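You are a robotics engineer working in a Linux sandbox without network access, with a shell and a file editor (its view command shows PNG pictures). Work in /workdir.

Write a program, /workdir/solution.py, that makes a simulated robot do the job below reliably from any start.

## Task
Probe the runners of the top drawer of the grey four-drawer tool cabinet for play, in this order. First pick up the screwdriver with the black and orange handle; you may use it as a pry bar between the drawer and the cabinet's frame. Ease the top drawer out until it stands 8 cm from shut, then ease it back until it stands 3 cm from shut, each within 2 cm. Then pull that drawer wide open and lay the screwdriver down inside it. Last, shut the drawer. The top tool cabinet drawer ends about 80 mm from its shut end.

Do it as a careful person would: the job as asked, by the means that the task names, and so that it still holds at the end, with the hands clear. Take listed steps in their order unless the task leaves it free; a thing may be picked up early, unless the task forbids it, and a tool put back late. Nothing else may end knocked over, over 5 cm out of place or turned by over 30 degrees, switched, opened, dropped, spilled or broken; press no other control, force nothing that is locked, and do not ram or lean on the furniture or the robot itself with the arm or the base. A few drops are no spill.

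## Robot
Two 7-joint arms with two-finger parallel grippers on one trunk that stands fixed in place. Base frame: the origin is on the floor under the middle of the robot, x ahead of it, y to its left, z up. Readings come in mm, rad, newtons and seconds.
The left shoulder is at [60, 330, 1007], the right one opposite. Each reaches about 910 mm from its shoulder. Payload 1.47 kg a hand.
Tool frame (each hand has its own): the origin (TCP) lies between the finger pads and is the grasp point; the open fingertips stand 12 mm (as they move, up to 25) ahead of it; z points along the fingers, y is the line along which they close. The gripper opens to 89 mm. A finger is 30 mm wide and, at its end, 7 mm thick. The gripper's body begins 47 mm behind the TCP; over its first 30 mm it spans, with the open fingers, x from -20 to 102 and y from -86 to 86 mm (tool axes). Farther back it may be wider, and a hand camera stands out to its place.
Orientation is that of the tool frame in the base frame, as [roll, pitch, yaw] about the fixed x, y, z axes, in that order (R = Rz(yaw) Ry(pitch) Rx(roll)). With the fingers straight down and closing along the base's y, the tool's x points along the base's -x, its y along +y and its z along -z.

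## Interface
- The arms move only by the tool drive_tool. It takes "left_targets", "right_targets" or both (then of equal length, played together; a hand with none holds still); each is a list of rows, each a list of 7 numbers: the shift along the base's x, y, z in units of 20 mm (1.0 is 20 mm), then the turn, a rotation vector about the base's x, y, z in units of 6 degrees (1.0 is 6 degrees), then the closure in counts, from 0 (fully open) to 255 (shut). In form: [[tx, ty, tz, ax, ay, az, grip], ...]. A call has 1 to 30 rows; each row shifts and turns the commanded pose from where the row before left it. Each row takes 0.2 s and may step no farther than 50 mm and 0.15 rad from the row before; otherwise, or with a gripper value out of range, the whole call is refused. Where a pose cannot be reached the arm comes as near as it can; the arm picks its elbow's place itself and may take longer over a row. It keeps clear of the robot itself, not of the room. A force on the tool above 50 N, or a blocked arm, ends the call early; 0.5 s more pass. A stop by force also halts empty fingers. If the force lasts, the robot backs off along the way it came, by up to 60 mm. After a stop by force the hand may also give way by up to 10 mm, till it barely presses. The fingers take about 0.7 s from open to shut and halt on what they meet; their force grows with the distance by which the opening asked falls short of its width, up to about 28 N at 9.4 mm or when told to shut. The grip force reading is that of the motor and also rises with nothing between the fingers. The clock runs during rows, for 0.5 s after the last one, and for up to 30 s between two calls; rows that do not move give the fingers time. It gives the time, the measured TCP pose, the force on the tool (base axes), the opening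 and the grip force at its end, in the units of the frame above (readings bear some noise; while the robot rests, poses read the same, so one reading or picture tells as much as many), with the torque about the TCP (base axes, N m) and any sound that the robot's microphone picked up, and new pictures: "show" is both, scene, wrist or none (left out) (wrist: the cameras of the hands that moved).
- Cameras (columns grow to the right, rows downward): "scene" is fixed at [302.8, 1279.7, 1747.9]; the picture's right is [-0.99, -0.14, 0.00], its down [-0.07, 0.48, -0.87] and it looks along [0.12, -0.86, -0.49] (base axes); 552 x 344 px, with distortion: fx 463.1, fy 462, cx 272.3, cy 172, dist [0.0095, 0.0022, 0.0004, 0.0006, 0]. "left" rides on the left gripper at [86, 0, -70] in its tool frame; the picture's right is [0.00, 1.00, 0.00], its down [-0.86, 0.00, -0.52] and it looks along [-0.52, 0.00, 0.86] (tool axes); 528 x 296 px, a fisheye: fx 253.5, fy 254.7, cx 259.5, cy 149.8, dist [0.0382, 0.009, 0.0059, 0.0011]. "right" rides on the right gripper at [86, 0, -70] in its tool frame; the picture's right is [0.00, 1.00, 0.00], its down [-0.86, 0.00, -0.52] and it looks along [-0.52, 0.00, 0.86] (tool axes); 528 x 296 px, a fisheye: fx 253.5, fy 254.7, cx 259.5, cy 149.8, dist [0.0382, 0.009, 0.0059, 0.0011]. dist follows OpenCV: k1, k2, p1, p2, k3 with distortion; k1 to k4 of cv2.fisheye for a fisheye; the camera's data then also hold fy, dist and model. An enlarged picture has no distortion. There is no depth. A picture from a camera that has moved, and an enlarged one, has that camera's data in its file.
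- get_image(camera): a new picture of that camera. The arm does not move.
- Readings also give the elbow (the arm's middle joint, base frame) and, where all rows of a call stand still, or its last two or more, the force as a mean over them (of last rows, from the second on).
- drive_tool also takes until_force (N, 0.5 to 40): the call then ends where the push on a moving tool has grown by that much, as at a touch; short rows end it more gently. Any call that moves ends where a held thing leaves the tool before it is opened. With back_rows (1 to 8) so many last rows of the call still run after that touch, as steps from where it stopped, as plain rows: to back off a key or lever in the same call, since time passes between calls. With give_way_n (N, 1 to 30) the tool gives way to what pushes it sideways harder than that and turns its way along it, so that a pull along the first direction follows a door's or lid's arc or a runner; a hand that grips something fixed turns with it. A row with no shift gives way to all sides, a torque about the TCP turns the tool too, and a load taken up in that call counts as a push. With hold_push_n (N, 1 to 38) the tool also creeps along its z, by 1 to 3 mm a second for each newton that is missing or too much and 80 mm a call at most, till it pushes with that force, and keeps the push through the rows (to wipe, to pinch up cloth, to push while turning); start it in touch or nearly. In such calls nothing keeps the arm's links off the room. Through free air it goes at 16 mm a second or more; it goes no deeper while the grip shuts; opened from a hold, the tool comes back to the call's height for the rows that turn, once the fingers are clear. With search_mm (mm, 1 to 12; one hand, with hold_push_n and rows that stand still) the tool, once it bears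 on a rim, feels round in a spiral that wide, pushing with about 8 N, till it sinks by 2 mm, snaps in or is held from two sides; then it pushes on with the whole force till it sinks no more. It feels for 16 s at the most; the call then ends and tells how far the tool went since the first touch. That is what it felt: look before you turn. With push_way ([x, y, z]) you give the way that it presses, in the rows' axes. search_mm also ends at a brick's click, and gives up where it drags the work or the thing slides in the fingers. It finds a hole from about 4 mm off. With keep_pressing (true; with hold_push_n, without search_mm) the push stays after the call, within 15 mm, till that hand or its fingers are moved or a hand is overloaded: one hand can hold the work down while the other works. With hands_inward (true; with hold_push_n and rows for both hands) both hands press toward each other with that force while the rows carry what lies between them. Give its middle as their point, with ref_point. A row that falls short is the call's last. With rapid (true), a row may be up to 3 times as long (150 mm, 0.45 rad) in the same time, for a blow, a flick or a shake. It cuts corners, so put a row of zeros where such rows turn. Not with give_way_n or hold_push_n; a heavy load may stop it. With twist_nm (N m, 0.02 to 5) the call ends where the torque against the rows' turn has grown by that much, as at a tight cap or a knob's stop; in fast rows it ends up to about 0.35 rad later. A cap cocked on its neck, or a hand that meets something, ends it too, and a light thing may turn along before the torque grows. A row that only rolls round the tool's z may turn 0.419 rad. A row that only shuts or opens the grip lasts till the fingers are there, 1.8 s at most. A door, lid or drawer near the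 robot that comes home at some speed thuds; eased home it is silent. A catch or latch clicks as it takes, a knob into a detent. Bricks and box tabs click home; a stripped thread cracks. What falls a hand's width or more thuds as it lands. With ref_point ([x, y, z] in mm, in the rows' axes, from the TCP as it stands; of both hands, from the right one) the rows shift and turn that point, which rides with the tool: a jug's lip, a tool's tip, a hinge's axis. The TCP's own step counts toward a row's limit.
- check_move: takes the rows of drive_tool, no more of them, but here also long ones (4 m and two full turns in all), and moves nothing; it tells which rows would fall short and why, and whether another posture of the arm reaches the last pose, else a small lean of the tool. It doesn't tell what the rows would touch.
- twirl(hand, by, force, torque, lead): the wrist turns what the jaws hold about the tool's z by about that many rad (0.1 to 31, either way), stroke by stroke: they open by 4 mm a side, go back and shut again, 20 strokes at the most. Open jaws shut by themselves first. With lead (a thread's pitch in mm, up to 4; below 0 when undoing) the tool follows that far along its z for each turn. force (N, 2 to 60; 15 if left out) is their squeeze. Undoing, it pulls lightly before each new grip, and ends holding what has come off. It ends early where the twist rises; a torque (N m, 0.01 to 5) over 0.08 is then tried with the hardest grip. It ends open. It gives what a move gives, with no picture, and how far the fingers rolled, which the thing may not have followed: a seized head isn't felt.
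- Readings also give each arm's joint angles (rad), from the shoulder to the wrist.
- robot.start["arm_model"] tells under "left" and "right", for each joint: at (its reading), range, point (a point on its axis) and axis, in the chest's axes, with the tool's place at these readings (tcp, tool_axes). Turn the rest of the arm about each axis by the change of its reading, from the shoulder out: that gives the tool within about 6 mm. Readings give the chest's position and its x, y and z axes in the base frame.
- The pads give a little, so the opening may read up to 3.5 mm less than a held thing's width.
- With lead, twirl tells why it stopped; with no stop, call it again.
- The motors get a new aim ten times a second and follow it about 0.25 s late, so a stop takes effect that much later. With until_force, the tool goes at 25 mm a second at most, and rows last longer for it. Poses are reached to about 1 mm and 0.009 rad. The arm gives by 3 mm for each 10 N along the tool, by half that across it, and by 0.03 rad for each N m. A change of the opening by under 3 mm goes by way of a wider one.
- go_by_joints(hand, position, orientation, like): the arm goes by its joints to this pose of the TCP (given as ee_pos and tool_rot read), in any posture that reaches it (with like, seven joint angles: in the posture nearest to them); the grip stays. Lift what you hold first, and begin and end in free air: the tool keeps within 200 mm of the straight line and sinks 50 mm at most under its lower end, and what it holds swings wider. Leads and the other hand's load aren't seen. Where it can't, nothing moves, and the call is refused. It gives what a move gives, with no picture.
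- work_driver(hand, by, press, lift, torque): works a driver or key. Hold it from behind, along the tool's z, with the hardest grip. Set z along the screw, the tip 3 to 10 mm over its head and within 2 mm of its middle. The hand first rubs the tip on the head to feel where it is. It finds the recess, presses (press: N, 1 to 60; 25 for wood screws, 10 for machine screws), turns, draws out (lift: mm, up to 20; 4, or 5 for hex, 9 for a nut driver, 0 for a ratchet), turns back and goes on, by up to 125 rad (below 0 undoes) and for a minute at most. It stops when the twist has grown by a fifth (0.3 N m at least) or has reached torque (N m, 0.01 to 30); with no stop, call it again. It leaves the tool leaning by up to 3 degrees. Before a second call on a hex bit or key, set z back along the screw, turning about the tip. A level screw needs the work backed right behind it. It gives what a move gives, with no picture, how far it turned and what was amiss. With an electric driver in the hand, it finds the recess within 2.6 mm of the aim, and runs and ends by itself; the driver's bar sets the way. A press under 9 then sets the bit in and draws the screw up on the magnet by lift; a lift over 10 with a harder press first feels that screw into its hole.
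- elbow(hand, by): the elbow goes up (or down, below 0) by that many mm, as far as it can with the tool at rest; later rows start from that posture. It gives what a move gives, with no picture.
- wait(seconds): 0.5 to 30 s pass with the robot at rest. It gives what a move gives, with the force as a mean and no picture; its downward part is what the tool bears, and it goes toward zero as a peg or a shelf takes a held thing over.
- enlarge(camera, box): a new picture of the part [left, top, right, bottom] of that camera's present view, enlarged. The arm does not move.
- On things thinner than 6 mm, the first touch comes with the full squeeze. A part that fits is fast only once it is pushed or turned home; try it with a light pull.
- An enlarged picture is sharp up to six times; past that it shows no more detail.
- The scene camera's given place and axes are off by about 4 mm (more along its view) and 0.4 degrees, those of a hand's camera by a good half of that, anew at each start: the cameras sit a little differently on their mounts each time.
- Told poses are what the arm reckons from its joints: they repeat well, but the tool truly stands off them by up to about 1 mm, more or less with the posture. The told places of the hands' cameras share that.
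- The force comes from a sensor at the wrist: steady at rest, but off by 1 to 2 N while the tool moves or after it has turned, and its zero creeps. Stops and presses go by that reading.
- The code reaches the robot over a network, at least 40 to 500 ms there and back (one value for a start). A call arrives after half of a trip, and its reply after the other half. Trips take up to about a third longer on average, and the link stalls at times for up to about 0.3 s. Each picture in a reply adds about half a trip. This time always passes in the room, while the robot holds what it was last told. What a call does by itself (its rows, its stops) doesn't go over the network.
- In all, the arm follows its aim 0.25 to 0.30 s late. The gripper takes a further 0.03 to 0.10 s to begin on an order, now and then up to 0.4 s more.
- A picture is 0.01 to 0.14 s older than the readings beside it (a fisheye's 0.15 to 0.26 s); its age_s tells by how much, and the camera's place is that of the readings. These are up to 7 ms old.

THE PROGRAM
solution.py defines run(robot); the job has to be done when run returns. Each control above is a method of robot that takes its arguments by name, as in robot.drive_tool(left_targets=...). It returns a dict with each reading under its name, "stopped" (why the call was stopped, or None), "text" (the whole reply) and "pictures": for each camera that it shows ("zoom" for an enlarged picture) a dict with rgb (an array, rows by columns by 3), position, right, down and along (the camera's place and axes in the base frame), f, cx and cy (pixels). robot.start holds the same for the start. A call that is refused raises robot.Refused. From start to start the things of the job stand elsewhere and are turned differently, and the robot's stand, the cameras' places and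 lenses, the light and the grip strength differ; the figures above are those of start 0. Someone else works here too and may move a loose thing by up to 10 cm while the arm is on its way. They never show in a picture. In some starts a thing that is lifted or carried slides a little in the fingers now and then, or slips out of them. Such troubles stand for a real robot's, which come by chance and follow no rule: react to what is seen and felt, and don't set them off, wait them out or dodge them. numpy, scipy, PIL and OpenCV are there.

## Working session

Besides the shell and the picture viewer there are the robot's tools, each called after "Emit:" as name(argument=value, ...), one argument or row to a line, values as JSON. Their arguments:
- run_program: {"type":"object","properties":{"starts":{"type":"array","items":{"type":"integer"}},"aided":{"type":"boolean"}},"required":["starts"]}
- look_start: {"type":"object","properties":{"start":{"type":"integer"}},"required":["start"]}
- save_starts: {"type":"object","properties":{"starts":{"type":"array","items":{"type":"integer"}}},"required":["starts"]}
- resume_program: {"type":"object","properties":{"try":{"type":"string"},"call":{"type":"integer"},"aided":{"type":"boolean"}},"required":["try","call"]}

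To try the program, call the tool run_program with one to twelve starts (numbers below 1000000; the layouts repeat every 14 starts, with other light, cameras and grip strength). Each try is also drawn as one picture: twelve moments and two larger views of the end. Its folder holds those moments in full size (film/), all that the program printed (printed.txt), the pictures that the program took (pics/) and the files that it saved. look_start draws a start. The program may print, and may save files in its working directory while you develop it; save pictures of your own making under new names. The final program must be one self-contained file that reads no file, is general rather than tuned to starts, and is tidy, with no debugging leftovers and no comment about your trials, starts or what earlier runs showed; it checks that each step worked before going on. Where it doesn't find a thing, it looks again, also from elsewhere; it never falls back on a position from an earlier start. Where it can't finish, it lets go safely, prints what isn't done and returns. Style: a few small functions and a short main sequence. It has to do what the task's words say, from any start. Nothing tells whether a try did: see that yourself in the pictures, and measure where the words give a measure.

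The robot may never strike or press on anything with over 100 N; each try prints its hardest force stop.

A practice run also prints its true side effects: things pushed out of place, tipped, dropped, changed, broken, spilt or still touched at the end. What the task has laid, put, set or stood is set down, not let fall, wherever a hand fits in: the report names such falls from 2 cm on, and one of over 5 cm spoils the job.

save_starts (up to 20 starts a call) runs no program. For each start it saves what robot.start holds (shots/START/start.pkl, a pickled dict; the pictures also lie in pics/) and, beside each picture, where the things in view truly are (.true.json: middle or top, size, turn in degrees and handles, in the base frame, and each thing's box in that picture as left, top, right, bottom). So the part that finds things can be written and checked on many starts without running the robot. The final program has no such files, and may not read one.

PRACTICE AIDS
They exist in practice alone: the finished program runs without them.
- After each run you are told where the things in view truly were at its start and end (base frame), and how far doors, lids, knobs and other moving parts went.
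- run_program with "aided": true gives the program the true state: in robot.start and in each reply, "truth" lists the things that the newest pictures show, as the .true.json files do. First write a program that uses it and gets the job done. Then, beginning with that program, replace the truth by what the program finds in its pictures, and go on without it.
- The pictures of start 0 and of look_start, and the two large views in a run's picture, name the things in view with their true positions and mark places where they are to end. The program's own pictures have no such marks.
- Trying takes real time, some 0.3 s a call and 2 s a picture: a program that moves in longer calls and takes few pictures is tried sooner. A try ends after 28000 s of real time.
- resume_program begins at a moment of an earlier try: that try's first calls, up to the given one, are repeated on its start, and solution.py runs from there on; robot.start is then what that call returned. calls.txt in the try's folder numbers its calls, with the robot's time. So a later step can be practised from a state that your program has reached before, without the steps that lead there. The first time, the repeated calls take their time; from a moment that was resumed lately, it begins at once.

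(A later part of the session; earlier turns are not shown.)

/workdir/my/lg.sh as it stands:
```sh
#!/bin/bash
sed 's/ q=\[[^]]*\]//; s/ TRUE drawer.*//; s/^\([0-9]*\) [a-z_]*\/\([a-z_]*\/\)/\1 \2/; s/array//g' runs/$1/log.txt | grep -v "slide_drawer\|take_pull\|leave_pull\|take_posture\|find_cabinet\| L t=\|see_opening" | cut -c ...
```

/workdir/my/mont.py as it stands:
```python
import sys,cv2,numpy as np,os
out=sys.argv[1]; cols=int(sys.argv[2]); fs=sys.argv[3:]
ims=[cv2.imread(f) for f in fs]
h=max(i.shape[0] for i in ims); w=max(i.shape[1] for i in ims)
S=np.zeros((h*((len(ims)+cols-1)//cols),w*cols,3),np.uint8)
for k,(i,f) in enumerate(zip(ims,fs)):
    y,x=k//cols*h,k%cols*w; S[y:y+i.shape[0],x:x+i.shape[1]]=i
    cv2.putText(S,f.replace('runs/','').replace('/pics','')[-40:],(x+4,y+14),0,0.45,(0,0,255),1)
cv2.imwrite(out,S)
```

Emit:
run_program(
  starts=[126,125,107,117,118,124],
  aided=true,
)

```text
start 126: the program ran to its end; ended at 261 s after 148 calls; force stops 0; side effects: tape measure was pushed out of place; picture: runs/019_start126/film.png
truly, at the start (base frame, mm): cross screwdriver middle [773.0, -82.0, 985.0], turned -164.0 degrees; top tool cabinet drawer middle [628.0, 200.0, 840.0], slid to 0.0 (shut 0.0, open 375.0)
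truly, at the end (base frame, mm): cross screwdriver middle [299.0, 42.0, 796.0], turned -139.0 degrees; top tool cabinet drawer middle [276.0, 200.0, 840.0], slid to 352.3 (shut 0.0, open 375.0); top tool cabinet drawer inside top [379.0, 200.0, 783.0], turned -90.0 degrees; tape measure middle [366.0, 44.0, 817.0], turned 51.0 degrees; spanner middle [371.0, 207.0, 787.0], turned -96.0 degrees; pliers middle [261.0, 190.0, 791.0], turned -95.0 degrees; adjustable spanner middle [489.0, 220.0, 791.0], turned -86.0 degrees; flat carton blank middle [730.0, 200.0, 973.0], turned -89.0 degrees; flat carton blank middle [730.0, 204.0, 985.0], turned -90.0 degrees; flat carton blank middle [730.0, 208.0, 997.0], turned -91.0 degrees; flat carton blank middle [733.0, 202.0, 979.0], turned -92.0 degrees; flat carton blank middle [733.0, 206.0, 991.0], turned -88.0 degrees
truly, parts that move: top tool cabinet drawer slides from 0 (shut) to 375 (open) mm: 0 at the start, 0 to 352.3 on the way, 352.3 at the end; second tool cabinet drawer slides from 0 (shut) to 375 (open) mm: 0 at the start, 0 to 0 on the way, 0 at the end; third tool cabinet drawer slides from 0 (shut) to 375 (open) mm: 0 at the start, 0 to 0 on the way, 0 at the end
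The drawer stands 79 mm from shut (seen: 79 mm).
The drawer stands 32 mm from shut (seen: 32 mm).
The drawer stands 352 mm from shut (seen: 354 mm).
INJECTED release at [ 454.1   28.  1060.3]
Stopped: the right hand did not get to [347.  47. 860.]. Not done: lay the screwdriver in it; shut it.

start 125: the program ran to its end; ended at 274 s after 129 calls; force stops 0; side effects: screwdriver was dropped, not set down; cross screwdriver was let fall 25 cm into its place; picture: runs/019_start125/film.png
truly, at the start (base frame, mm): cross screwdriver middle [756.0, -140.0, 985.0], turned 178.0 degrees; top tool cabinet drawer middle [628.0, 150.0, 840.0], slid to 0.0 (shut 0.0, open 375.0)
truly, at the end (base frame, mm): top tool cabinet drawer middle [628.0, 150.0, 840.0], slid to -0.0 (shut 0.0, open 375.0)
truly, parts that move: top tool cabinet drawer slides from 0 (shut) to 375 (open) mm: 0 at the start, 0 to 352.9 on the way, -0 at the end; second tool cabinet drawer slides from 0 (shut) to 375 (open) mm: 0 at the start, 0 to 0 on the way, 0 at the end
The drawer stands 79 mm from shut (seen: 77 mm).
The drawer stands 33 mm from shut (seen: 29 mm).
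The drawer stands 353 mm from shut (seen: 353 mm).
INJECTED release at [ 501.3  -39.6 1065.2]
The screwdriver fell into the drawer; it was not laid down.
The drawer stands 0 mm from shut (seen: 0 mm).

start 107: the program ran to its end; ended at 205 s after 106 calls; force stops 0; side effects: screwdriver was dropped, not set down; cross screwdriver was let fall 25 cm into its place; picture: runs/019_start107/film.png
truly, at the start (base frame, mm): cross screwdriver middle [688.0, -205.0, 985.0], turned 172.0 degrees; top tool cabinet drawer middle [628.0, 100.0, 840.0], slid to 0.0 (shut 0.0, open 375.0)
truly, at the end (base frame, mm): top tool cabinet drawer middle [628.0, 100.0, 840.0], slid to -0.0 (shut 0.0, open 375.0)
truly, parts that move: top tool cabinet drawer slides from 0 (shut) to 375 (open) mm: 0 at the start, 0 to 352 on the way, -0 at the end; second tool cabinet drawer slides from 0 (shut) to 375 (open) mm: 0 at the start, 0 to 0 on the way, 0 at the end; third tool cabinet drawer slides from 0 (shut) to 375 (open) mm: 0 at the start, 0 to 0 on the way, 0 at the end
The drawer stands 78 mm from shut (seen: 79 mm).
The drawer stands 31 mm from shut (seen: 32 mm).
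The drawer stands 352 mm from shut (seen: 354 mm).
INJECTED release at [ 391.4  -66.3 1058.5]
The screwdriver lies in the drawer.
The drawer stands 0 mm from shut (seen: 0 mm).

start 117: the program ran to its end; ended at 235 s after 118 calls; force stops 0; side effects: tape measure tipped; tape measure was pushed out of place; screwdriver was dropped, not set down; cross screwdriver was let fall 24 cm into its place; picture: runs/019_start117/film.png
truly, at the start (base frame, mm): cross screwdriver middle [753.0, -88.0, 985.0], turned -13.0 degrees; top tool cabinet drawer middle [628.0, 200.0, 840.0], slid to 0.0 (shut 0.0, open 375.0)
truly, at the end (base frame, mm): top tool cabinet drawer middle [628.0, 200.0, 840.0], slid to -0.0 (shut 0.0, open 375.0)
truly, parts that move: top tool cabinet drawer slides from 0 (shut) to 375 (open) mm: 0 at the start, 0 to 350.7 on the way, -0 at the end; second tool cabinet drawer slides from 0 (shut) to 375 (open) mm: 0 at the start, 0 to 0 on the way, 0 at the end; third tool cabinet drawer slides from 0 (shut) to 375 (open) mm: 0 at the start, 0 to 0 on the way, 0 at the end
The drawer stands 79 mm from shut (seen: 76 mm).
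The drawer stands 32 mm from shut (seen: 28 mm).
The drawer stands 351 mm from shut (seen: 351 mm).
INJECTED release at [ 397.4   22.8 1058.8]
The screwdriver fell into the drawer; it was not laid down.
The drawer stands 0 mm from shut (seen: 0 mm).

start 118: the program ran to its end; ended at 218 s after 110 calls; force stops 0; side effects: none; picture: runs/019_start118/film.png
truly, at the start (base frame, mm): cross screwdriver middle [603.0, -171.0, 985.0], turned 71.0 degrees; top tool cabinet drawer middle [628.0, 100.0, 840.0], slid to 0.0 (shut 0.0, open 375.0)
truly, at the end (base frame, mm): top tool cabinet drawer middle [628.0, 100.0, 840.0], slid to 0.0 (shut 0.0, open 375.0)
truly, parts that move: top tool cabinet drawer slides from 0 (shut) to 375 (open) mm: 0 at the start, 0 to 352 on the way, 0 at the end; second tool cabinet drawer slides from 0 (shut) to 375 (open) mm: 0 at the start, 0 to 0 on the way, 0 at the end; third tool cabinet drawer slides from 0 (shut) to 375 (open) mm: 0 at the start, 0 to 0 on the way, 0 at the end
The drawer stands 78 mm from shut (seen: 75 mm).
The drawer stands 32 mm from shut (seen: 30 mm).
The drawer stands 352 mm from shut (seen: 353 mm).
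INJECTED release at [ 498.9 -122.2 1066.5]
The screwdriver lies in the drawer.
The drawer stands 0 mm from shut (seen: 0 mm).

start 124: the program ran to its end; ended at 255 s after 121 calls; force stops 0; side effects: none; picture: runs/019_start124/film.png
truly, at the start (base frame, mm): cross screwdriver middle [695.0, -242.0, 985.0], turned -113.0 degrees; top tool cabinet drawer middle [678.0, 100.0, 840.0], slid to 0.0 (shut 0.0, open 375.0)
truly, at the end (base frame, mm): top tool cabinet drawer middle [678.0, 100.0, 840.0], slid to 0.0 (shut 0.0, open 375.0)
truly, parts that move: top tool cabinet drawer slides from 0 (shut) to 375 (open) mm: 0 at the start, 0 to 359.4 on the way, 0 at the end; second tool cabinet drawer slides from 0 (shut) to 375 (open) mm: 0 at the start, 0 to 0 on the way, 0 at the end; third tool cabinet drawer slides from 0 (shut) to 375 (open) mm: 0 at the start, 0 to 0 on the way, 0 at the end
The drawer stands 78 mm from shut (seen: 77 mm).
The drawer stands 31 mm from shut (seen: 30 mm).
The drawer stands 358 mm from shut (seen: 362 mm).
INJECTED release at [ 456.3  -69.3 1058.5]
The screwdriver lies in the drawer.
The drawer stands 0 mm from shut (seen: 0 mm).
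```

```bash
cd /workdir && my/lg.sh 019_start126 | sed 's/ F=\[[^]]*\]//; s/ w=[0-9.]*\// w=/' | grep -v "/grip R\|see_screwdriver None" | sed -n '5,200p'
```

```text
   = see_screwdriver (([827.6, -65.3, 983. ]), -165.0)
   = plan_grasp None
16 look_for_screwdriver/look R TRUE tool [827.0, -66.0, 985.0] yaw -164.0 tilt 0 cz 985.0
   = see_screwdriver (([827.7, -65.2, 983. ]), -165.1)
   = plan_grasp (([738.7, -88.9, 994.3]), ([ 14.9,   0. , -20. ]))
17 aim_at_screwdriver/move R t=26.3 p=[714.0, -95.5, 1079.8] w=88.8
18 look_for_screwdriver/look R TRUE tool [827.0, -66.0, 985.0] yaw -164.0 tilt 0 cz 985.0
   = see_screwdriver (([829.4, -65. , 983. ]), -164.2)
20 pinch/move R t=30.8 p=[731.4, -93.1, 1038.2] w=27.5
21 pinch/look R TRUE tool [827.0, -66.0, 985.0] yaw -164.0 tilt 0 cz 985.0
   = see_in_place True
22 try_grasp/pinch R t=34.2 p=[740.0, -90.1, 1008.3] w=27.5
23 try_grasp/pinch R t=36.7 p=[739.6, -90.0, 998.6] w=27.5 STOP touch
24 try_grasp/pinch R t=37.6 p=[739.7, -89.6, 1000.8] w=27.5
25 pinch/look R TRUE tool [827.0, -66.0, 985.0] yaw -164.0 tilt 0 cz 985.0
   = see_in_place True
27 pick_up/try_grasp R t=43.9 p=[659.4, -84.8, 1000.4] w=5.9
29 try_grasp/move R t=47.1 p=[638.8, -91.0, 1076.5] w=28.1
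31 look_for_screwdriver/look R TRUE tool [747.0, -63.0, 985.0] yaw -165.0 tilt 0 cz 985.0
32 find_screwdriver/move R t=51.2 p=[650.5, -27.3, 1219.7] w=88.8
33 look_for_screwdriver/look R TRUE tool [747.0, -63.0, 985.0] yaw -165.0 tilt 0 cz 985.0
   = see_screwdriver (([746.4, -62.6, 983. ]), -166.2)
   = plan_grasp (([742.4, -63.6, 994.3]), ([ 13.8,   0. , -20. ]))
34 aim_at_screwdriver/move R t=53.9 p=[717.7, -70.5, 1079.1] w=88.8
35 look_for_screwdriver/look R TRUE tool [747.0, -63.0, 985.0] yaw -165.0 tilt 0 cz 985.0
   = see_screwdriver (([743.8, -62.7, 983. ]), -165.5)
37 pinch/move R t=58.1 p=[729.6, -66.1, 1037.4] w=59.9
38 pinch/look R TRUE tool [747.0, -63.0, 985.0] yaw -165.0 tilt 0 cz 985.0
   = see_in_place True
39 try_grasp/pinch R t=61.5 p=[740.2, -63.5, 1009.4] w=59.9
40 try_grasp/pinch R t=64.5 p=[739.6, -63.0, 994.9] w=59.9 STOP touch
41 try_grasp/pinch R t=65.3 p=[739.3, -63.0, 1000.3] w=59.9
42 pinch/look R TRUE tool [747.0, -63.0, 985.0] yaw -165.0 tilt 0 cz 985.0
   = see_in_place True
44 try_grasp/move R t=69.2 p=[718.3, -68.6, 1076.1] w=33.5
45 pick_up/move R t=70.6 p=[701.7, -27.6, 1075.5] w=33.5
84 lay_in_drawer/look L TRUE tool [709.0, -26.0, 1061.0] yaw -165.0 tilt 2 cz 1061.0
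   = plan_laying (([355.4,  50.9, 812.1]), ([ 30.,   0., -20.]))
86 lay_in_drawer/move R t=159.0 p=[453.8, 28.0, 1060.9] w=32.1
87 lay_in_drawer/move R t=160.1 p=[454.1, 28.1, 1060.5] w=43.5 [heard: thud]
88 lay_in_drawer/move R t=161.4 p=[454.1, 28.0, 1060.3] w=0.0
   = set_down False
90 look_for_screwdriver/look R TRUE tool [441.0, 12.0, 798.0] yaw 180.0 tilt 0 cz 799.0
   = see_screwdriver (([435.8,  12.4, 795. ]), -179.4)
   = plan_grasp (([429.8,  12.4, 805.4]), ([  0.6,   0. , -30. ]))
91 aim_at_screwdriver/move R t=166.2 p=[392.3, 12.1, 1054.1] w=88.8
92 aim_at_screwdriver/move R t=168.5 p=[392.1, 12.5, 885.5] w=88.8
93 look_for_screwdriver/look R TRUE tool [441.0, 12.0, 798.0] yaw 180.0 tilt 0 cz 799.0
   = see_screwdriver (([439. ,  12.1, 795. ]), -179.6)
95 pinch/move R t=173.4 p=[419.4, 11.5, 848.0] w=63.7
96 pinch/look R TRUE tool [431.0, 50.0, 798.0] yaw -165.0 tilt 22 cz 799.0
   = see_in_place False
97 try_grasp/move R t=176.6 p=[385.7, 11.3, 917.4] w=59.9
98 try_grasp/move R t=178.9 p=[385.4, 10.9, 1054.1] w=59.9
100 look_for_screwdriver/look R TRUE tool [431.0, 50.0, 798.0] yaw -165.0 tilt 22 cz 799.0
   = see_screwdriver (([427.9,  53.4, 795. ]), -166.0)
   = plan_grasp (([423. ,  52.2, 805.9]), ([ 14.,   0., -25.]))
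101 aim_at_screwdriver/move R t=182.7 p=[392.6, 44.6, 1054.8] w=88.8
102 aim_at_screwdriver/move R t=185.0 p=[391.6, 45.0, 888.1] w=88.8
103 look_for_screwdriver/look R TRUE tool [431.0, 50.0, 798.0] yaw -165.0 tilt 22 cz 799.0
   = see_screwdriver (([427.4,  49.5, 795. ]), -163.3)
105 pinch/move R t=189.8 p=[412.5, 45.7, 850.7] w=64.0
106 pinch/look R TRUE tool [413.0, 80.0, 798.0] yaw -149.0 tilt 22 cz 799.0
   = see_in_place False
107 try_grasp/move R t=192.6 p=[383.6, 38.3, 921.6] w=60.5
108 try_grasp/move R t=194.9 p=[384.0, 38.6, 1054.0] w=60.5
110 look_for_screwdriver/look R TRUE tool [413.0, 80.0, 798.0] yaw -149.0 tilt 22 cz 799.0
   = see_screwdriver (([409.2,  82.4, 795. ]), -149.5)
   = plan_grasp (([407.4,  81.3, 806.8]), ([ 30.5,   0. , -10. ]))
111 aim_at_screwdriver/move R t=199.0 p=[396.2, 75.2, 1054.6] w=88.3
112 aim_at_screwdriver/move R t=201.3 p=[396.5, 74.3, 894.5] w=88.3
113 look_for_screwdriver/look R TRUE tool [413.0, 80.0, 798.0] yaw -149.0 tilt 22 cz 799.0
   = see_screwdriver (([407. ,  77.5, 795. ]), -147.1)
115 pinch/move R t=206.2 p=[401.3, 73.2, 854.3] w=49.1
116 pinch/look R TRUE tool [395.0, 98.0, 798.0] yaw -137.0 tilt 22 cz 799.0
   = see_in_place False
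117 try_grasp/move R t=209.4 p=[390.5, 67.5, 930.8] w=45.9
118 try_grasp/move R t=211.5 p=[390.6, 66.7, 1053.8] w=45.9
120 look_for_screwdriver/look R TRUE tool [395.0, 98.0, 798.0] yaw -137.0 tilt 22 cz 799.0
   = see_screwdriver (([389.9,  97.9, 795. ]), -137.2)
   = plan_grasp (([389.9,  97.9, 807. ]), ([42.8,  0. ,  0. ]))
121 aim_at_screwdriver/move R t=215.5 p=[389.9, 98.3, 1053.4] w=88.3
122 aim_at_screwdriver/move R t=217.8 p=[390.4, 97.3, 896.5] w=88.3
123 look_for_screwdriver/look R TRUE tool [395.0, 98.0, 798.0] yaw -137.0 tilt 22 cz 799.0
   = see_screwdriver (([388.3,  92.8, 795. ]), -135.3)
125 pinch/move R t=222.4 p=[390.3, 92.6, 857.3] w=62.9
126 pinch/look R TRUE tool [380.0, 106.0, 800.0] yaw -128.0 tilt 22 cz 798.0
   = see_in_place False
127 try_grasp/move R t=225.2 p=[388.0, 92.5, 932.3] w=60.5
128 try_grasp/move R t=227.3 p=[388.5, 92.6, 1054.2] w=60.5
130 look_for_screwdriver/look R TRUE tool [379.0, 106.0, 800.0] yaw -128.0 tilt 22 cz 798.0
   = see_screwdriver (([373.3, 104. , 795. ]), -128.5)
   = plan_grasp (([373.3, 104. , 807. ]), ([51.5,  0. ,  0. ]))
131 aim_at_screwdriver/move R t=231.5 p=[373.2, 103.9, 1054.7] w=88.8
132 aim_at_screwdriver/move R t=233.8 p=[373.2, 104.4, 897.2] w=88.8
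133 look_for_screwdriver/look R TRUE tool [379.0, 106.0, 800.0] yaw -128.0 tilt 22 cz 798.0
   = see_screwdriver (([372.6,  99.5, 795. ]), -126.9)
135 pinch/move R t=238.7 p=[373.1, 99.9, 851.8] w=59.9
136 pinch/look R TRUE tool [378.0, 106.0, 800.0] yaw -128.0 tilt 22 cz 798.0
   = see_in_place True
137 try_grasp/pinch R t=242.1 p=[372.4, 99.3, 821.6] w=59.9
138 try_grasp/pinch R t=244.7 p=[372.4, 100.4, 810.2] w=59.9 STOP touch
139 try_grasp/pinch R t=245.6 p=[372.2, 99.1, 814.7] w=59.9
140 pinch/look R TRUE tool [378.0, 106.0, 799.0] yaw -128.0 tilt 22 cz 799.0
   = see_in_place True
142 try_grasp/move R t=250.3 p=[371.9, 99.4, 894.6] w=33.5
143 try_grasp/move R t=252.8 p=[371.7, 99.2, 1053.5] w=33.5
   = plan_laying (([347.3,  46.5, 814.7]), ([40.,  0.,  0.]))
144 lay_in_drawer/move R t=254.4 p=[348.1, 46.3, 1054.0] w=33.5
145 set_down/move R t=257.4 p=[351.4, 53.1, 877.3] w=32.1
146 let_go R t=258.4 p=[351.5, 53.3, 876.1] w=32.1 STOP touch
148 let_go R t=260.8 p=[352.1, 52.7, 977.2] w=50.0
```

```bash
cd /workdir && for s in 107 125 117; do echo == $s; my/lg.sh 019_start$s | sed 's/ F=\[[^]]*\]//; s/ w=[0-9.]*\// w=/' | sed -n '/plan_laying/,$p' | grep -v "/grip R\|see_screwdriver None" | awk '!seen[substr($0,5)]++' | head -42; done
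```

```text
== 107
   = plan_laying (([339.8, -55.2, 811.5]), ([ 40.,   0., -15.]))
67 lay_in_drawer/move R t=125.9 p=[392.3, -65.9, 1058.6] w=33.6
68 lay_in_drawer/move R t=127.1 p=[391.4, -66.3, 1058.5] w=43.7 [heard: thud]
69 lay_in_drawer/move R t=128.3 p=[391.4, -66.3, 1058.5] w=0.0
   = set_down False
71 look_for_screwdriver/look R TRUE tool [350.0, 2.0, 799.0] yaw -125.0 tilt 1 cz 799.0
   = see_screwdriver (([347.3,   1.7, 796. ]), -124.1)
   = plan_grasp (([347.3,   1.7, 808. ]), ([55.9,  0. ,  0. ]))
72 aim_at_screwdriver/move R t=132.5 p=[347.8, 1.8, 1055.5] w=88.8
73 aim_at_screwdriver/move R t=134.8 p=[347.2, 2.5, 897.4] w=88.8
   = see_screwdriver (([345.7,  -3. , 796. ]), -125.6)
76 pinch/move R t=139.0 p=[346.1, -3.4, 852.1] w=60.1
77 pinch/look R TRUE tool [350.0, 2.0, 799.0] yaw -125.0 tilt 1 cz 799.0
   = see_in_place True
78 try_grasp/pinch R t=142.1 p=[346.0, -3.4, 823.7] w=60.1
79 try_grasp/pinch R t=145.1 p=[345.7, -3.2, 804.3] w=60.1 STOP touch
80 try_grasp/pinch R t=145.9 p=[345.4, -3.2, 808.9] w=60.1
83 try_grasp/move R t=150.1 p=[345.7, -3.7, 889.2] w=33.2
84 try_grasp/move R t=152.7 p=[346.0, -3.4, 1055.9] w=33.2
   = plan_laying (([347.9, -53.9, 809. ]), ([40.,  0.,  0.]))
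85 lay_in_drawer/move R t=154.3 p=[348.3, -54.4, 1054.8] w=33.2
86 set_down/move R t=157.3 p=[347.4, -53.6, 853.6] w=33.2
87 lay_in_drawer/set_down R t=162.3 p=[348.3, -53.4, 808.5] w=33.2 STOP touch
   = set_down True
89 find_screwdriver/move R t=166.3 p=[347.7, -54.0, 1054.5] w=51.2
91 look_for_screwdriver/look R TRUE tool [354.0, -49.0, 798.0] yaw -140.0 tilt 0 cz 799.0
   = see_screwdriver (([349.9, -50.6, 796. ]), -141.1)
92 lay_in_drawer/move R t=171.6 p=[450.0, -350.1, 1219.3] w=88.8
== 125
   = plan_laying (([336.1,  -5.5, 811.3]), ([ 40.,   0., -15.]))
86 lay_in_drawer/move R t=186.2 p=[500.8, -39.6, 1065.1] w=33.2
87 lay_in_drawer/move R t=187.6 p=[501.3, -39.6, 1065.3] w=43.2 [heard: thud]
88 lay_in_drawer/move R t=189.2 p=[501.3, -39.6, 1065.2] w=0.0
   = set_down False
90 look_for_screwdriver/look R TRUE tool [428.0, -112.0, 800.0] yaw 33.0 tilt 137 cz 794.0
   = see_screwdriver (([ 423.9, -113.7,  796. ]), 37.8)
   = plan_grasp None
   = see_screwdriver (([ 424. , -113.6,  796. ]), 37.7)
   = see_screwdriver (([ 423.9, -113.7,  796. ]), 37.7)
   = see_screwdriver (([ 424. , -113.7,  796. ]), 37.7)
100 look_for_screwdriver/look R TRUE tool [428.0, -112.0, 800.0] yaw 33.0 tilt 137 cz 794.0
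   = see_screwdriver (([ 424. , -113.7,  796. ]), 37.8)
   = see_screwdriver (([ 423.9, -113.8,  796. ]), 37.7)
   = see_screwdriver (([ 423.9, -113.8,  796. ]), 37.8)
   = see_screwdriver (([ 423.9, -113.7,  796. ]), 37.6)
   = see_screwdriver (([ 424. , -113.8,  796. ]), 37.8)
115 lay_in_drawer/move R t=233.9 p=[449.3, -349.7, 1221.0] w=88.7
== 117
   = plan_laying (([320.4,  36.5, 812. ]), ([  0.,   0., -20.]))
67 lay_in_drawer/move R t=136.7 p=[397.2, 22.7, 1058.7] w=33.1
68 lay_in_drawer/move R t=137.9 p=[397.4, 22.8, 1058.9] w=43.3 [heard: thud]
69 lay_in_drawer/move R t=139.3 p=[397.4, 22.8, 1058.8] w=0.0
   = set_down False
71 look_for_screwdriver/look R TRUE tool [423.0, 27.0, 798.0] yaw 1.0 tilt 0 cz 799.0
   = see_screwdriver (([427.5,  27.5, 795. ]), -0.1)
   = plan_grasp (([422.4,  27.5, 805.9]), ([ -0.1,   0. , -25. ]))
72 aim_at_screwdriver/move R t=143.4 p=[391.3, 27.5, 1053.5] w=88.9
73 aim_at_screwdriver/move R t=146.0 p=[390.4, 27.1, 888.7] w=88.9
   = see_screwdriver (([427.4,  27.4, 795. ]), -0.1)
76 pinch/move R t=150.6 p=[410.9, 29.1, 852.5] w=62.7
77 pinch/look R TRUE tool [423.0, 27.0, 798.0] yaw 1.0 tilt 0 cz 799.0
   = see_in_place True
78 try_grasp/pinch R t=153.9 p=[417.9, 28.7, 838.9] w=65.0 STOP touch
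79 try_grasp/pinch R t=154.9 p=[418.1, 29.2, 843.6] w=63.5
80 try_grasp/move R t=157.4 p=[390.0, 28.0, 915.1] w=60.0
81 try_grasp/move R t=159.8 p=[390.0, 28.0, 1054.3] w=60.0
83 look_for_screwdriver/look R TRUE tool [423.0, 27.0, 798.0] yaw 0.0 tilt 0 cz 799.0
   = see_screwdriver (([428.5,  28.2, 795. ]), -0.6)
   = plan_grasp (([422.5,  28.2, 805.4]), ([ -0.6,   0. , -30. ]))
84 aim_at_screwdriver/move R t=163.5 p=[385.0, 28.3, 1053.9] w=88.9
85 aim_at_screwdriver/move R t=165.9 p=[385.1, 28.7, 884.7] w=88.9
   = see_screwdriver (([428.6,  27.3, 795. ]), -0.3)
88 pinch/move R t=170.8 p=[408.2, 28.8, 849.8] w=62.7
89 pinch/look R TRUE tool [423.0, 27.0, 798.0] yaw 0.0 tilt 0 cz 799.0
90 try_grasp/pinch R t=173.7 p=[412.9, 31.5, 842.6] w=63.1 STOP touch
91 try_grasp/pinch R t=174.7 p=[412.9, 30.8, 846.9] w=62.7
92 try_grasp/move R t=177.2 p=[380.4, 30.1, 916.7] w=60.0
93 try_grasp/move R t=179.6 p=[380.7, 29.7, 1054.0] w=60.0
   = see_screwdriver (([429.2,  28.1, 795. ]), -0.6)
   = plan_grasp (([423.2,  28.2, 805.4]), ([ -0.6,   0. , -30. ]))
96 aim_at_screwdriver/move R t=183.6 p=[386.0, 29.1, 1053.8] w=88.9
97 aim_at_screwdriver/move R t=186.0 p=[385.4, 28.0, 885.5] w=88.9
   = see_screwdriver (([428.5,  27.5, 795. ]), -0.5)
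100 pinch/move R t=190.9 p=[409.8, 34.0, 860.0] w=47.1
101 find_screwdriver/move R t=193.5 p=[407.7, 26.8, 1041.4] w=46.0
103 look_for_screwdriver/look R TRUE tool [423.0, 27.0, 798.0] yaw 0.0 tilt 0 cz 799.0
   = see_screwdriver (([428.3,  27.9, 795. ]), -0.2)
104 lay_in_drawer/move R t=199.7 p=[448.7, -349.8, 1219.9] w=88.9
```

```bash
cd /workdir && for s in 124 118; do echo == $s; my/lg.sh 019_start$s | sed 's/ F=\[[^]]*\]//; s/ w=[0-9.]*\// w=/' | sed -n '/plan_laying/,$p' | grep -v "/grip R\|see_screwdriver\|pinch" | head -42; done; ls runs/019_start117/pics | tr '\n' ' ' | sed 's/[0-9a-z_]*\.json //g'; ls runs/019_start126/pics | tr '\n' ' ' | sed 's/[0-9a-z_.]*\.json //g'
```

```text
== 124
   = plan_laying (([396.9, -55.3, 812.7]), ([ 30.,   0., -20.]))
67 lay_in_drawer/move R t=140.9 p=[455.7, -69.1, 1058.2] w=33.6
68 lay_in_drawer/move R t=142.2 p=[456.4, -69.4, 1058.6] w=43.5 [heard: thud, thud]
69 lay_in_drawer/move R t=143.7 p=[456.3, -69.3, 1058.5] w=0.0
   = set_down False
71 look_for_screwdriver/look R TRUE tool [368.0, 67.0, 798.0] yaw -111.0 tilt 157 cz 791.0
   = plan_grasp (([368.3,  63.5, 808. ]), ([69.6,  0. ,  0. ]))
72 aim_at_screwdriver/move R t=148.8 p=[367.5, 64.2, 1055.5] w=89.0
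73 aim_at_screwdriver/move R t=151.3 p=[369.2, 62.7, 897.2] w=89.0
74 look_for_screwdriver/look R TRUE tool [368.0, 67.0, 798.0] yaw -111.0 tilt 157 cz 791.0
   = see_in_place True
   = see_in_place True
83 try_grasp/move R t=168.3 p=[368.9, 58.7, 894.6] w=0.0 STOP stopped in row 6 (right hand): the held thing left the tool; the commanded pose is now the measured one
84 try_grasp/move R t=171.0 p=[368.7, 58.7, 1055.0] w=0.0
86 look_for_screwdriver/look R TRUE tool [373.0, 68.0, 798.0] yaw -116.0 tilt 173 cz 791.0
   = plan_grasp (([372.3,  61.6, 808. ]), ([64.,  0.,  0.]))
87 aim_at_screwdriver/move R t=175.5 p=[372.5, 61.5, 1055.5] w=89.0
88 aim_at_screwdriver/move R t=177.9 p=[372.7, 61.4, 898.0] w=89.0
89 look_for_screwdriver/look R TRUE tool [373.0, 68.0, 798.0] yaw -116.0 tilt 173 cz 791.0
   = see_in_place True
   = see_in_place True
98 try_grasp/move R t=195.6 p=[371.8, 61.1, 895.4] w=33.6
99 try_grasp/move R t=198.2 p=[372.2, 61.4, 1054.5] w=33.6
   = plan_laying (([383.1, -58.5, 816. ]), ([40.,  0.,  0.]))
100 lay_in_drawer/move R t=200.7 p=[382.9, -59.2, 1055.2] w=33.6
101 set_down/move R t=203.8 p=[382.7, -57.7, 860.5] w=33.6
102 lay_in_drawer/set_down R t=209.0 p=[382.9, -57.3, 815.8] w=33.6 STOP touch
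   = set_down True
104 find_screwdriver/move R t=213.3 p=[383.1, -58.5, 1053.9] w=51.2
106 look_for_screwdriver/look R TRUE tool [387.0, -54.0, 798.0] yaw -141.0 tilt 173 cz 791.0
107 lay_in_drawer/move R t=219.2 p=[449.5, -349.2, 1220.3] w=89.0
== 118
   = plan_laying (([308.6, -99.4, 808.9]), ([80.,  0.,  0.]))
67 lay_in_drawer/move R t=129.7 p=[498.7, -122.0, 1066.6] w=32.8
68 lay_in_drawer/move R t=130.8 p=[498.9, -122.2, 1066.5] w=44.1 [heard: thud]
69 lay_in_drawer/move R t=132.1 p=[498.9, -122.2, 1066.5] w=0.0
   = set_down False
71 look_for_screwdriver/look R TRUE tool [395.0, 2.0, 801.0] yaw 13.0 tilt 50 cz 804.0
72 find_screwdriver/move R t=137.8 p=[648.8, -134.7, 1215.7] w=88.7
73 look_for_screwdriver/look R TRUE tool [395.0, 2.0, 801.0] yaw 13.0 tilt 50 cz 804.0
74 find_screwdriver/move R t=141.9 p=[302.8, -36.3, 1215.4] w=88.7
75 look_for_screwdriver/look R TRUE tool [395.0, 2.0, 801.0] yaw 13.0 tilt 50 cz 804.0
   = plan_grasp (([398.1,   5. , 803.8]), ([ 15.7,   0. , -10. ]))
76 aim_at_screwdriver/move R t=145.1 p=[385.3, 2.1, 1051.4] w=88.7
77 aim_at_screwdriver/move R t=147.4 p=[385.0, 1.6, 892.7] w=88.7
78 look_for_screwdriver/look R TRUE tool [395.0, 2.0, 801.0] yaw 13.0 tilt 50 cz 804.0
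   = see_in_place True
   = see_in_place True
87 try_grasp/move R t=161.5 p=[378.0, -2.5, 897.3] w=33.9
88 try_grasp/move R t=164.0 p=[377.8, -2.6, 1050.6] w=31.9
   = plan_laying (([305.9, -75.3, 817.1]), ([ -0.,   0., -10.]))
89 lay_in_drawer/move R t=166.4 p=[306.5, -75.3, 1050.8] w=31.9
90 set_down/move R t=169.3 p=[304.9, -74.8, 862.4] w=31.9
91 lay_in_drawer/set_down R t=173.9 p=[304.9, -75.1, 820.2] w=31.9 STOP touch
   = set_down True
93 find_screwdriver/move R t=177.9 p=[305.2, -75.4, 1051.3] w=51.3
95 look_for_screwdriver/look R TRUE tool [311.0, -72.0, 798.0] yaw -1.0 tilt 0 cz 799.0
96 lay_in_drawer/move R t=183.6 p=[450.6, -350.3, 1219.2] w=88.7
000_left.png 000_right.png 000_scene.png 007_left.png 010_left.png 012_left.png 015_right.png 017_right.png 020_right.png 023_right.png 028_right.png 049_left.png 065_left.png 082_left.png 083_left.png 091_right.png 094_right.png 098_right.png 105_right.png 109_right.png 112_right.png 119_right.png 123_right.png 128_right.png 146_left.png 000_left.png 000_right.png 000_scene.png 007_left.png 010_left.png 012_left.png 014_right.png 017_right.png 019_right.png 022_right.png 025_right.png 030_right.png 038_right.png 041_right.png 043_right.png 047_right.png 052_right.png 073_left.png 089_left.png 105_left.png 106_left.png 113_right.png 117_right.png 120_right.png 125_right.png 128_right.png 132_right.png 136_right.png 140_right.png 143_right.png 148_right.png 151_right.png 154_right.png 159_right.png 162_right.png 166_right.png 170_right.png 
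```

```bash
cd /workdir && my/lg.sh 019_start124 | grep -E "^(7[5-9]|8[0-3]|9[1-8]) " ; python3 my/mont.py my/m.png 3 runs/019_start117/pics/{083_left,091_right,094_right,098_right,128_right}.png runs/019_start126/pics/{106_left,113_right,120_right}.png runs/019_start124/pics/$(ls runs/019_start124/pics | grep right.png | sed -n 9p)
```

```text
75 pinch/grip R t=154.3 p=[369.1, 62.6, 897.5] F=[0.4, 0.3, 0.4] w=68.5/59.5
76 pinch/move R t=156.3 p=[366.9, 60.3, 852.8] F=[0.5, 0.2, 0.3] w=68.5/59.5
77 pinch/look R TRUE tool [368.0, 67.0, 798.0] yaw -111.0 tilt 157 cz 791.0
78 try_grasp/pinch R t=160.0 p=[368.7, 59.1, 823.4] F=[-0.1, -0.1, 0.0] w=68.5/59.5
79 try_grasp/pinch R t=162.5 p=[368.6, 59.1, 811.8] F=[0.2, -0.4, 0.3] w=68.5/60.2 STOP touch
80 try_grasp/pinch R t=163.6 p=[368.4, 58.9, 816.9] F=[-0.3, -0.2, 0.1] w=68.5/59.5
81 pinch/look R TRUE tool [368.0, 67.0, 798.0] yaw -111.0 tilt 157 cz 791.0
82 close_on/grip R t=166.0 p=[368.4, 59.1, 816.9] F=[0.1, -0.7, 0.0] w=68.5/33.6
83 try_grasp/move R t=168.3 p=[368.9, 58.7, 894.6] F=[-0.3, -0.2, -0.5] w=68.5/0.0 STOP stopped in row 6 (right hand): the held thing left the tool; the commanded pose is now the measured one
91 pinch/move R t=183.0 p=[371.7, 59.7, 852.9] F=[-0.3, -0.2, -0.8] w=68.5/59.5
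92 pinch/look R TRUE tool [373.0, 68.0, 798.0] yaw -116.0 tilt 173 cz 791.0
93 try_grasp/pinch R t=186.6 p=[372.3, 61.1, 823.5] F=[-0.1, 0.0, 0.5] w=68.5/59.5
94 try_grasp/pinch R t=189.4 p=[372.6, 61.2, 810.5] F=[-0.1, -0.6, 0.2] w=68.5/59.5 STOP touch
95 try_grasp/pinch R t=190.4 p=[372.2, 60.9, 816.0] F=[-0.2, -0.2, 0.3] w=68.5/59.5
96 pinch/look R TRUE tool [373.0, 68.0, 798.0] yaw -116.0 tilt 173 cz 791.0
97 close_on/grip R t=193.5 p=[371.8, 61.3, 816.0] F=[0.1, -0.5, -0.4] w=68.5/33.6
98 try_grasp/move R t=195.6 p=[371.8, 61.1, 895.4] F=[-0.3, -0.5, -1.3] w=68.5/33.6
```

View /workdir/my/m.png

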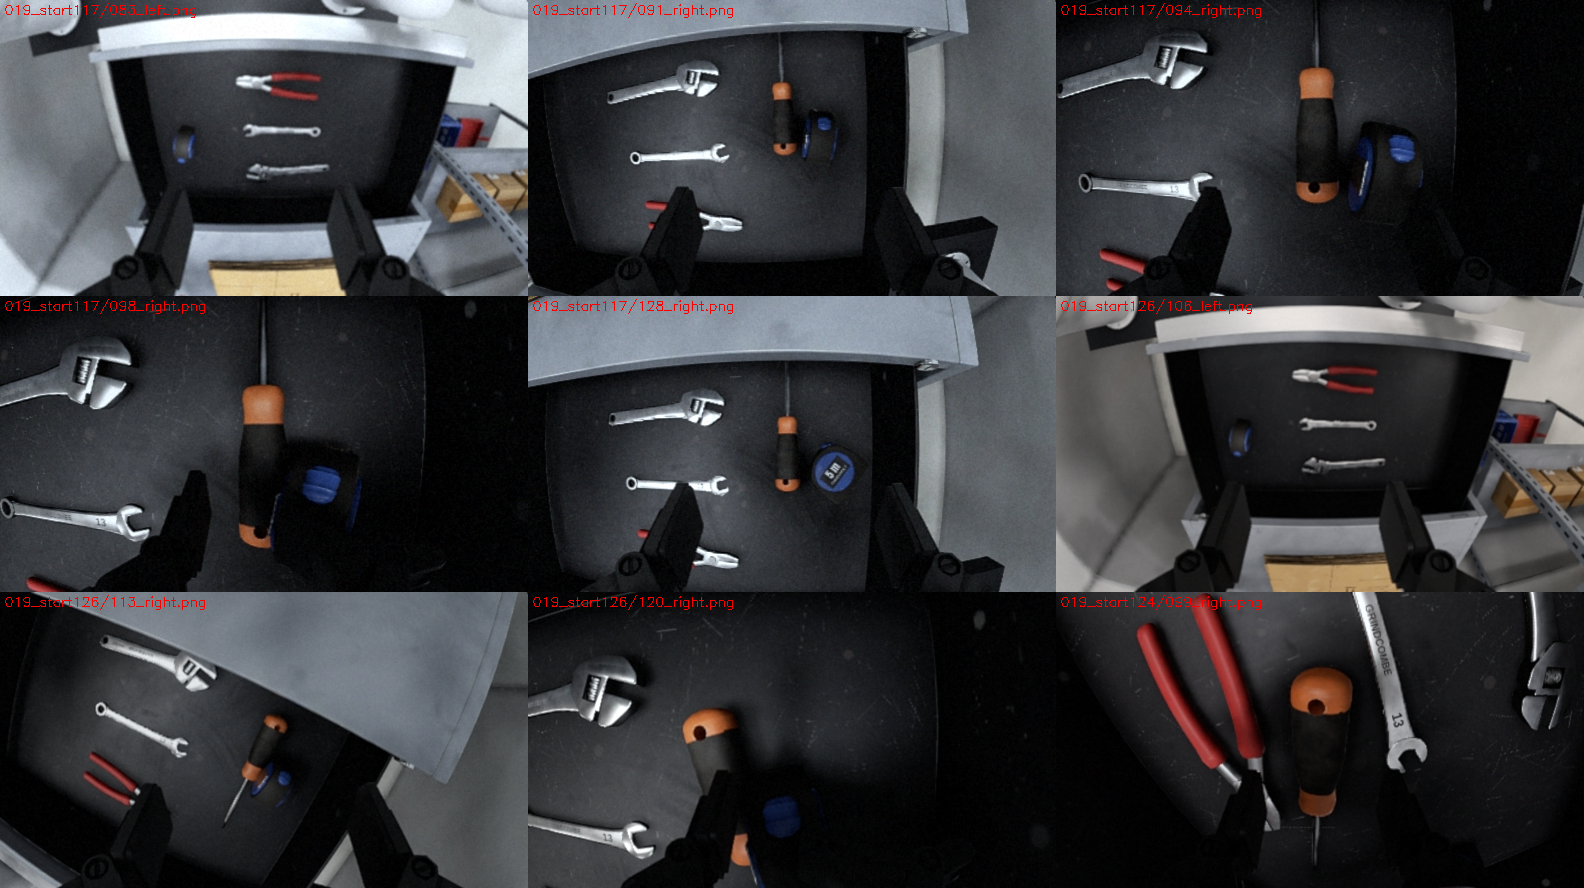

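```bash
cd /workdir && python3 - <<'E'
import glob,cv2,numpy as np
T=[]
for d in sorted(glob.glob('runs/01[1378]_*')):
    if 'lies in the drawer' not in open(d+'/printed.txt').read(): continue
    im=cv2.imread(sorted(glob.glob(d+'/pics/*right.png'))[-1])
    im=(255*(im/255.)**.6).astype(np.uint8)[10:250,120:400]
    im=cv2.resize(im,None,fx=.8,fy=.8); cv2.putText(im,d[5:],(2,12),0,.45,(0,255,255)); T.append(im)
T+=[T[0]*0]*(-len(T)%7)
cv2.imwrite('my/m.png',np.vstack([np.hstack(T[i:i+7]) for i in range(0,len(T),7)]))
E
```

```text
(no output)
```

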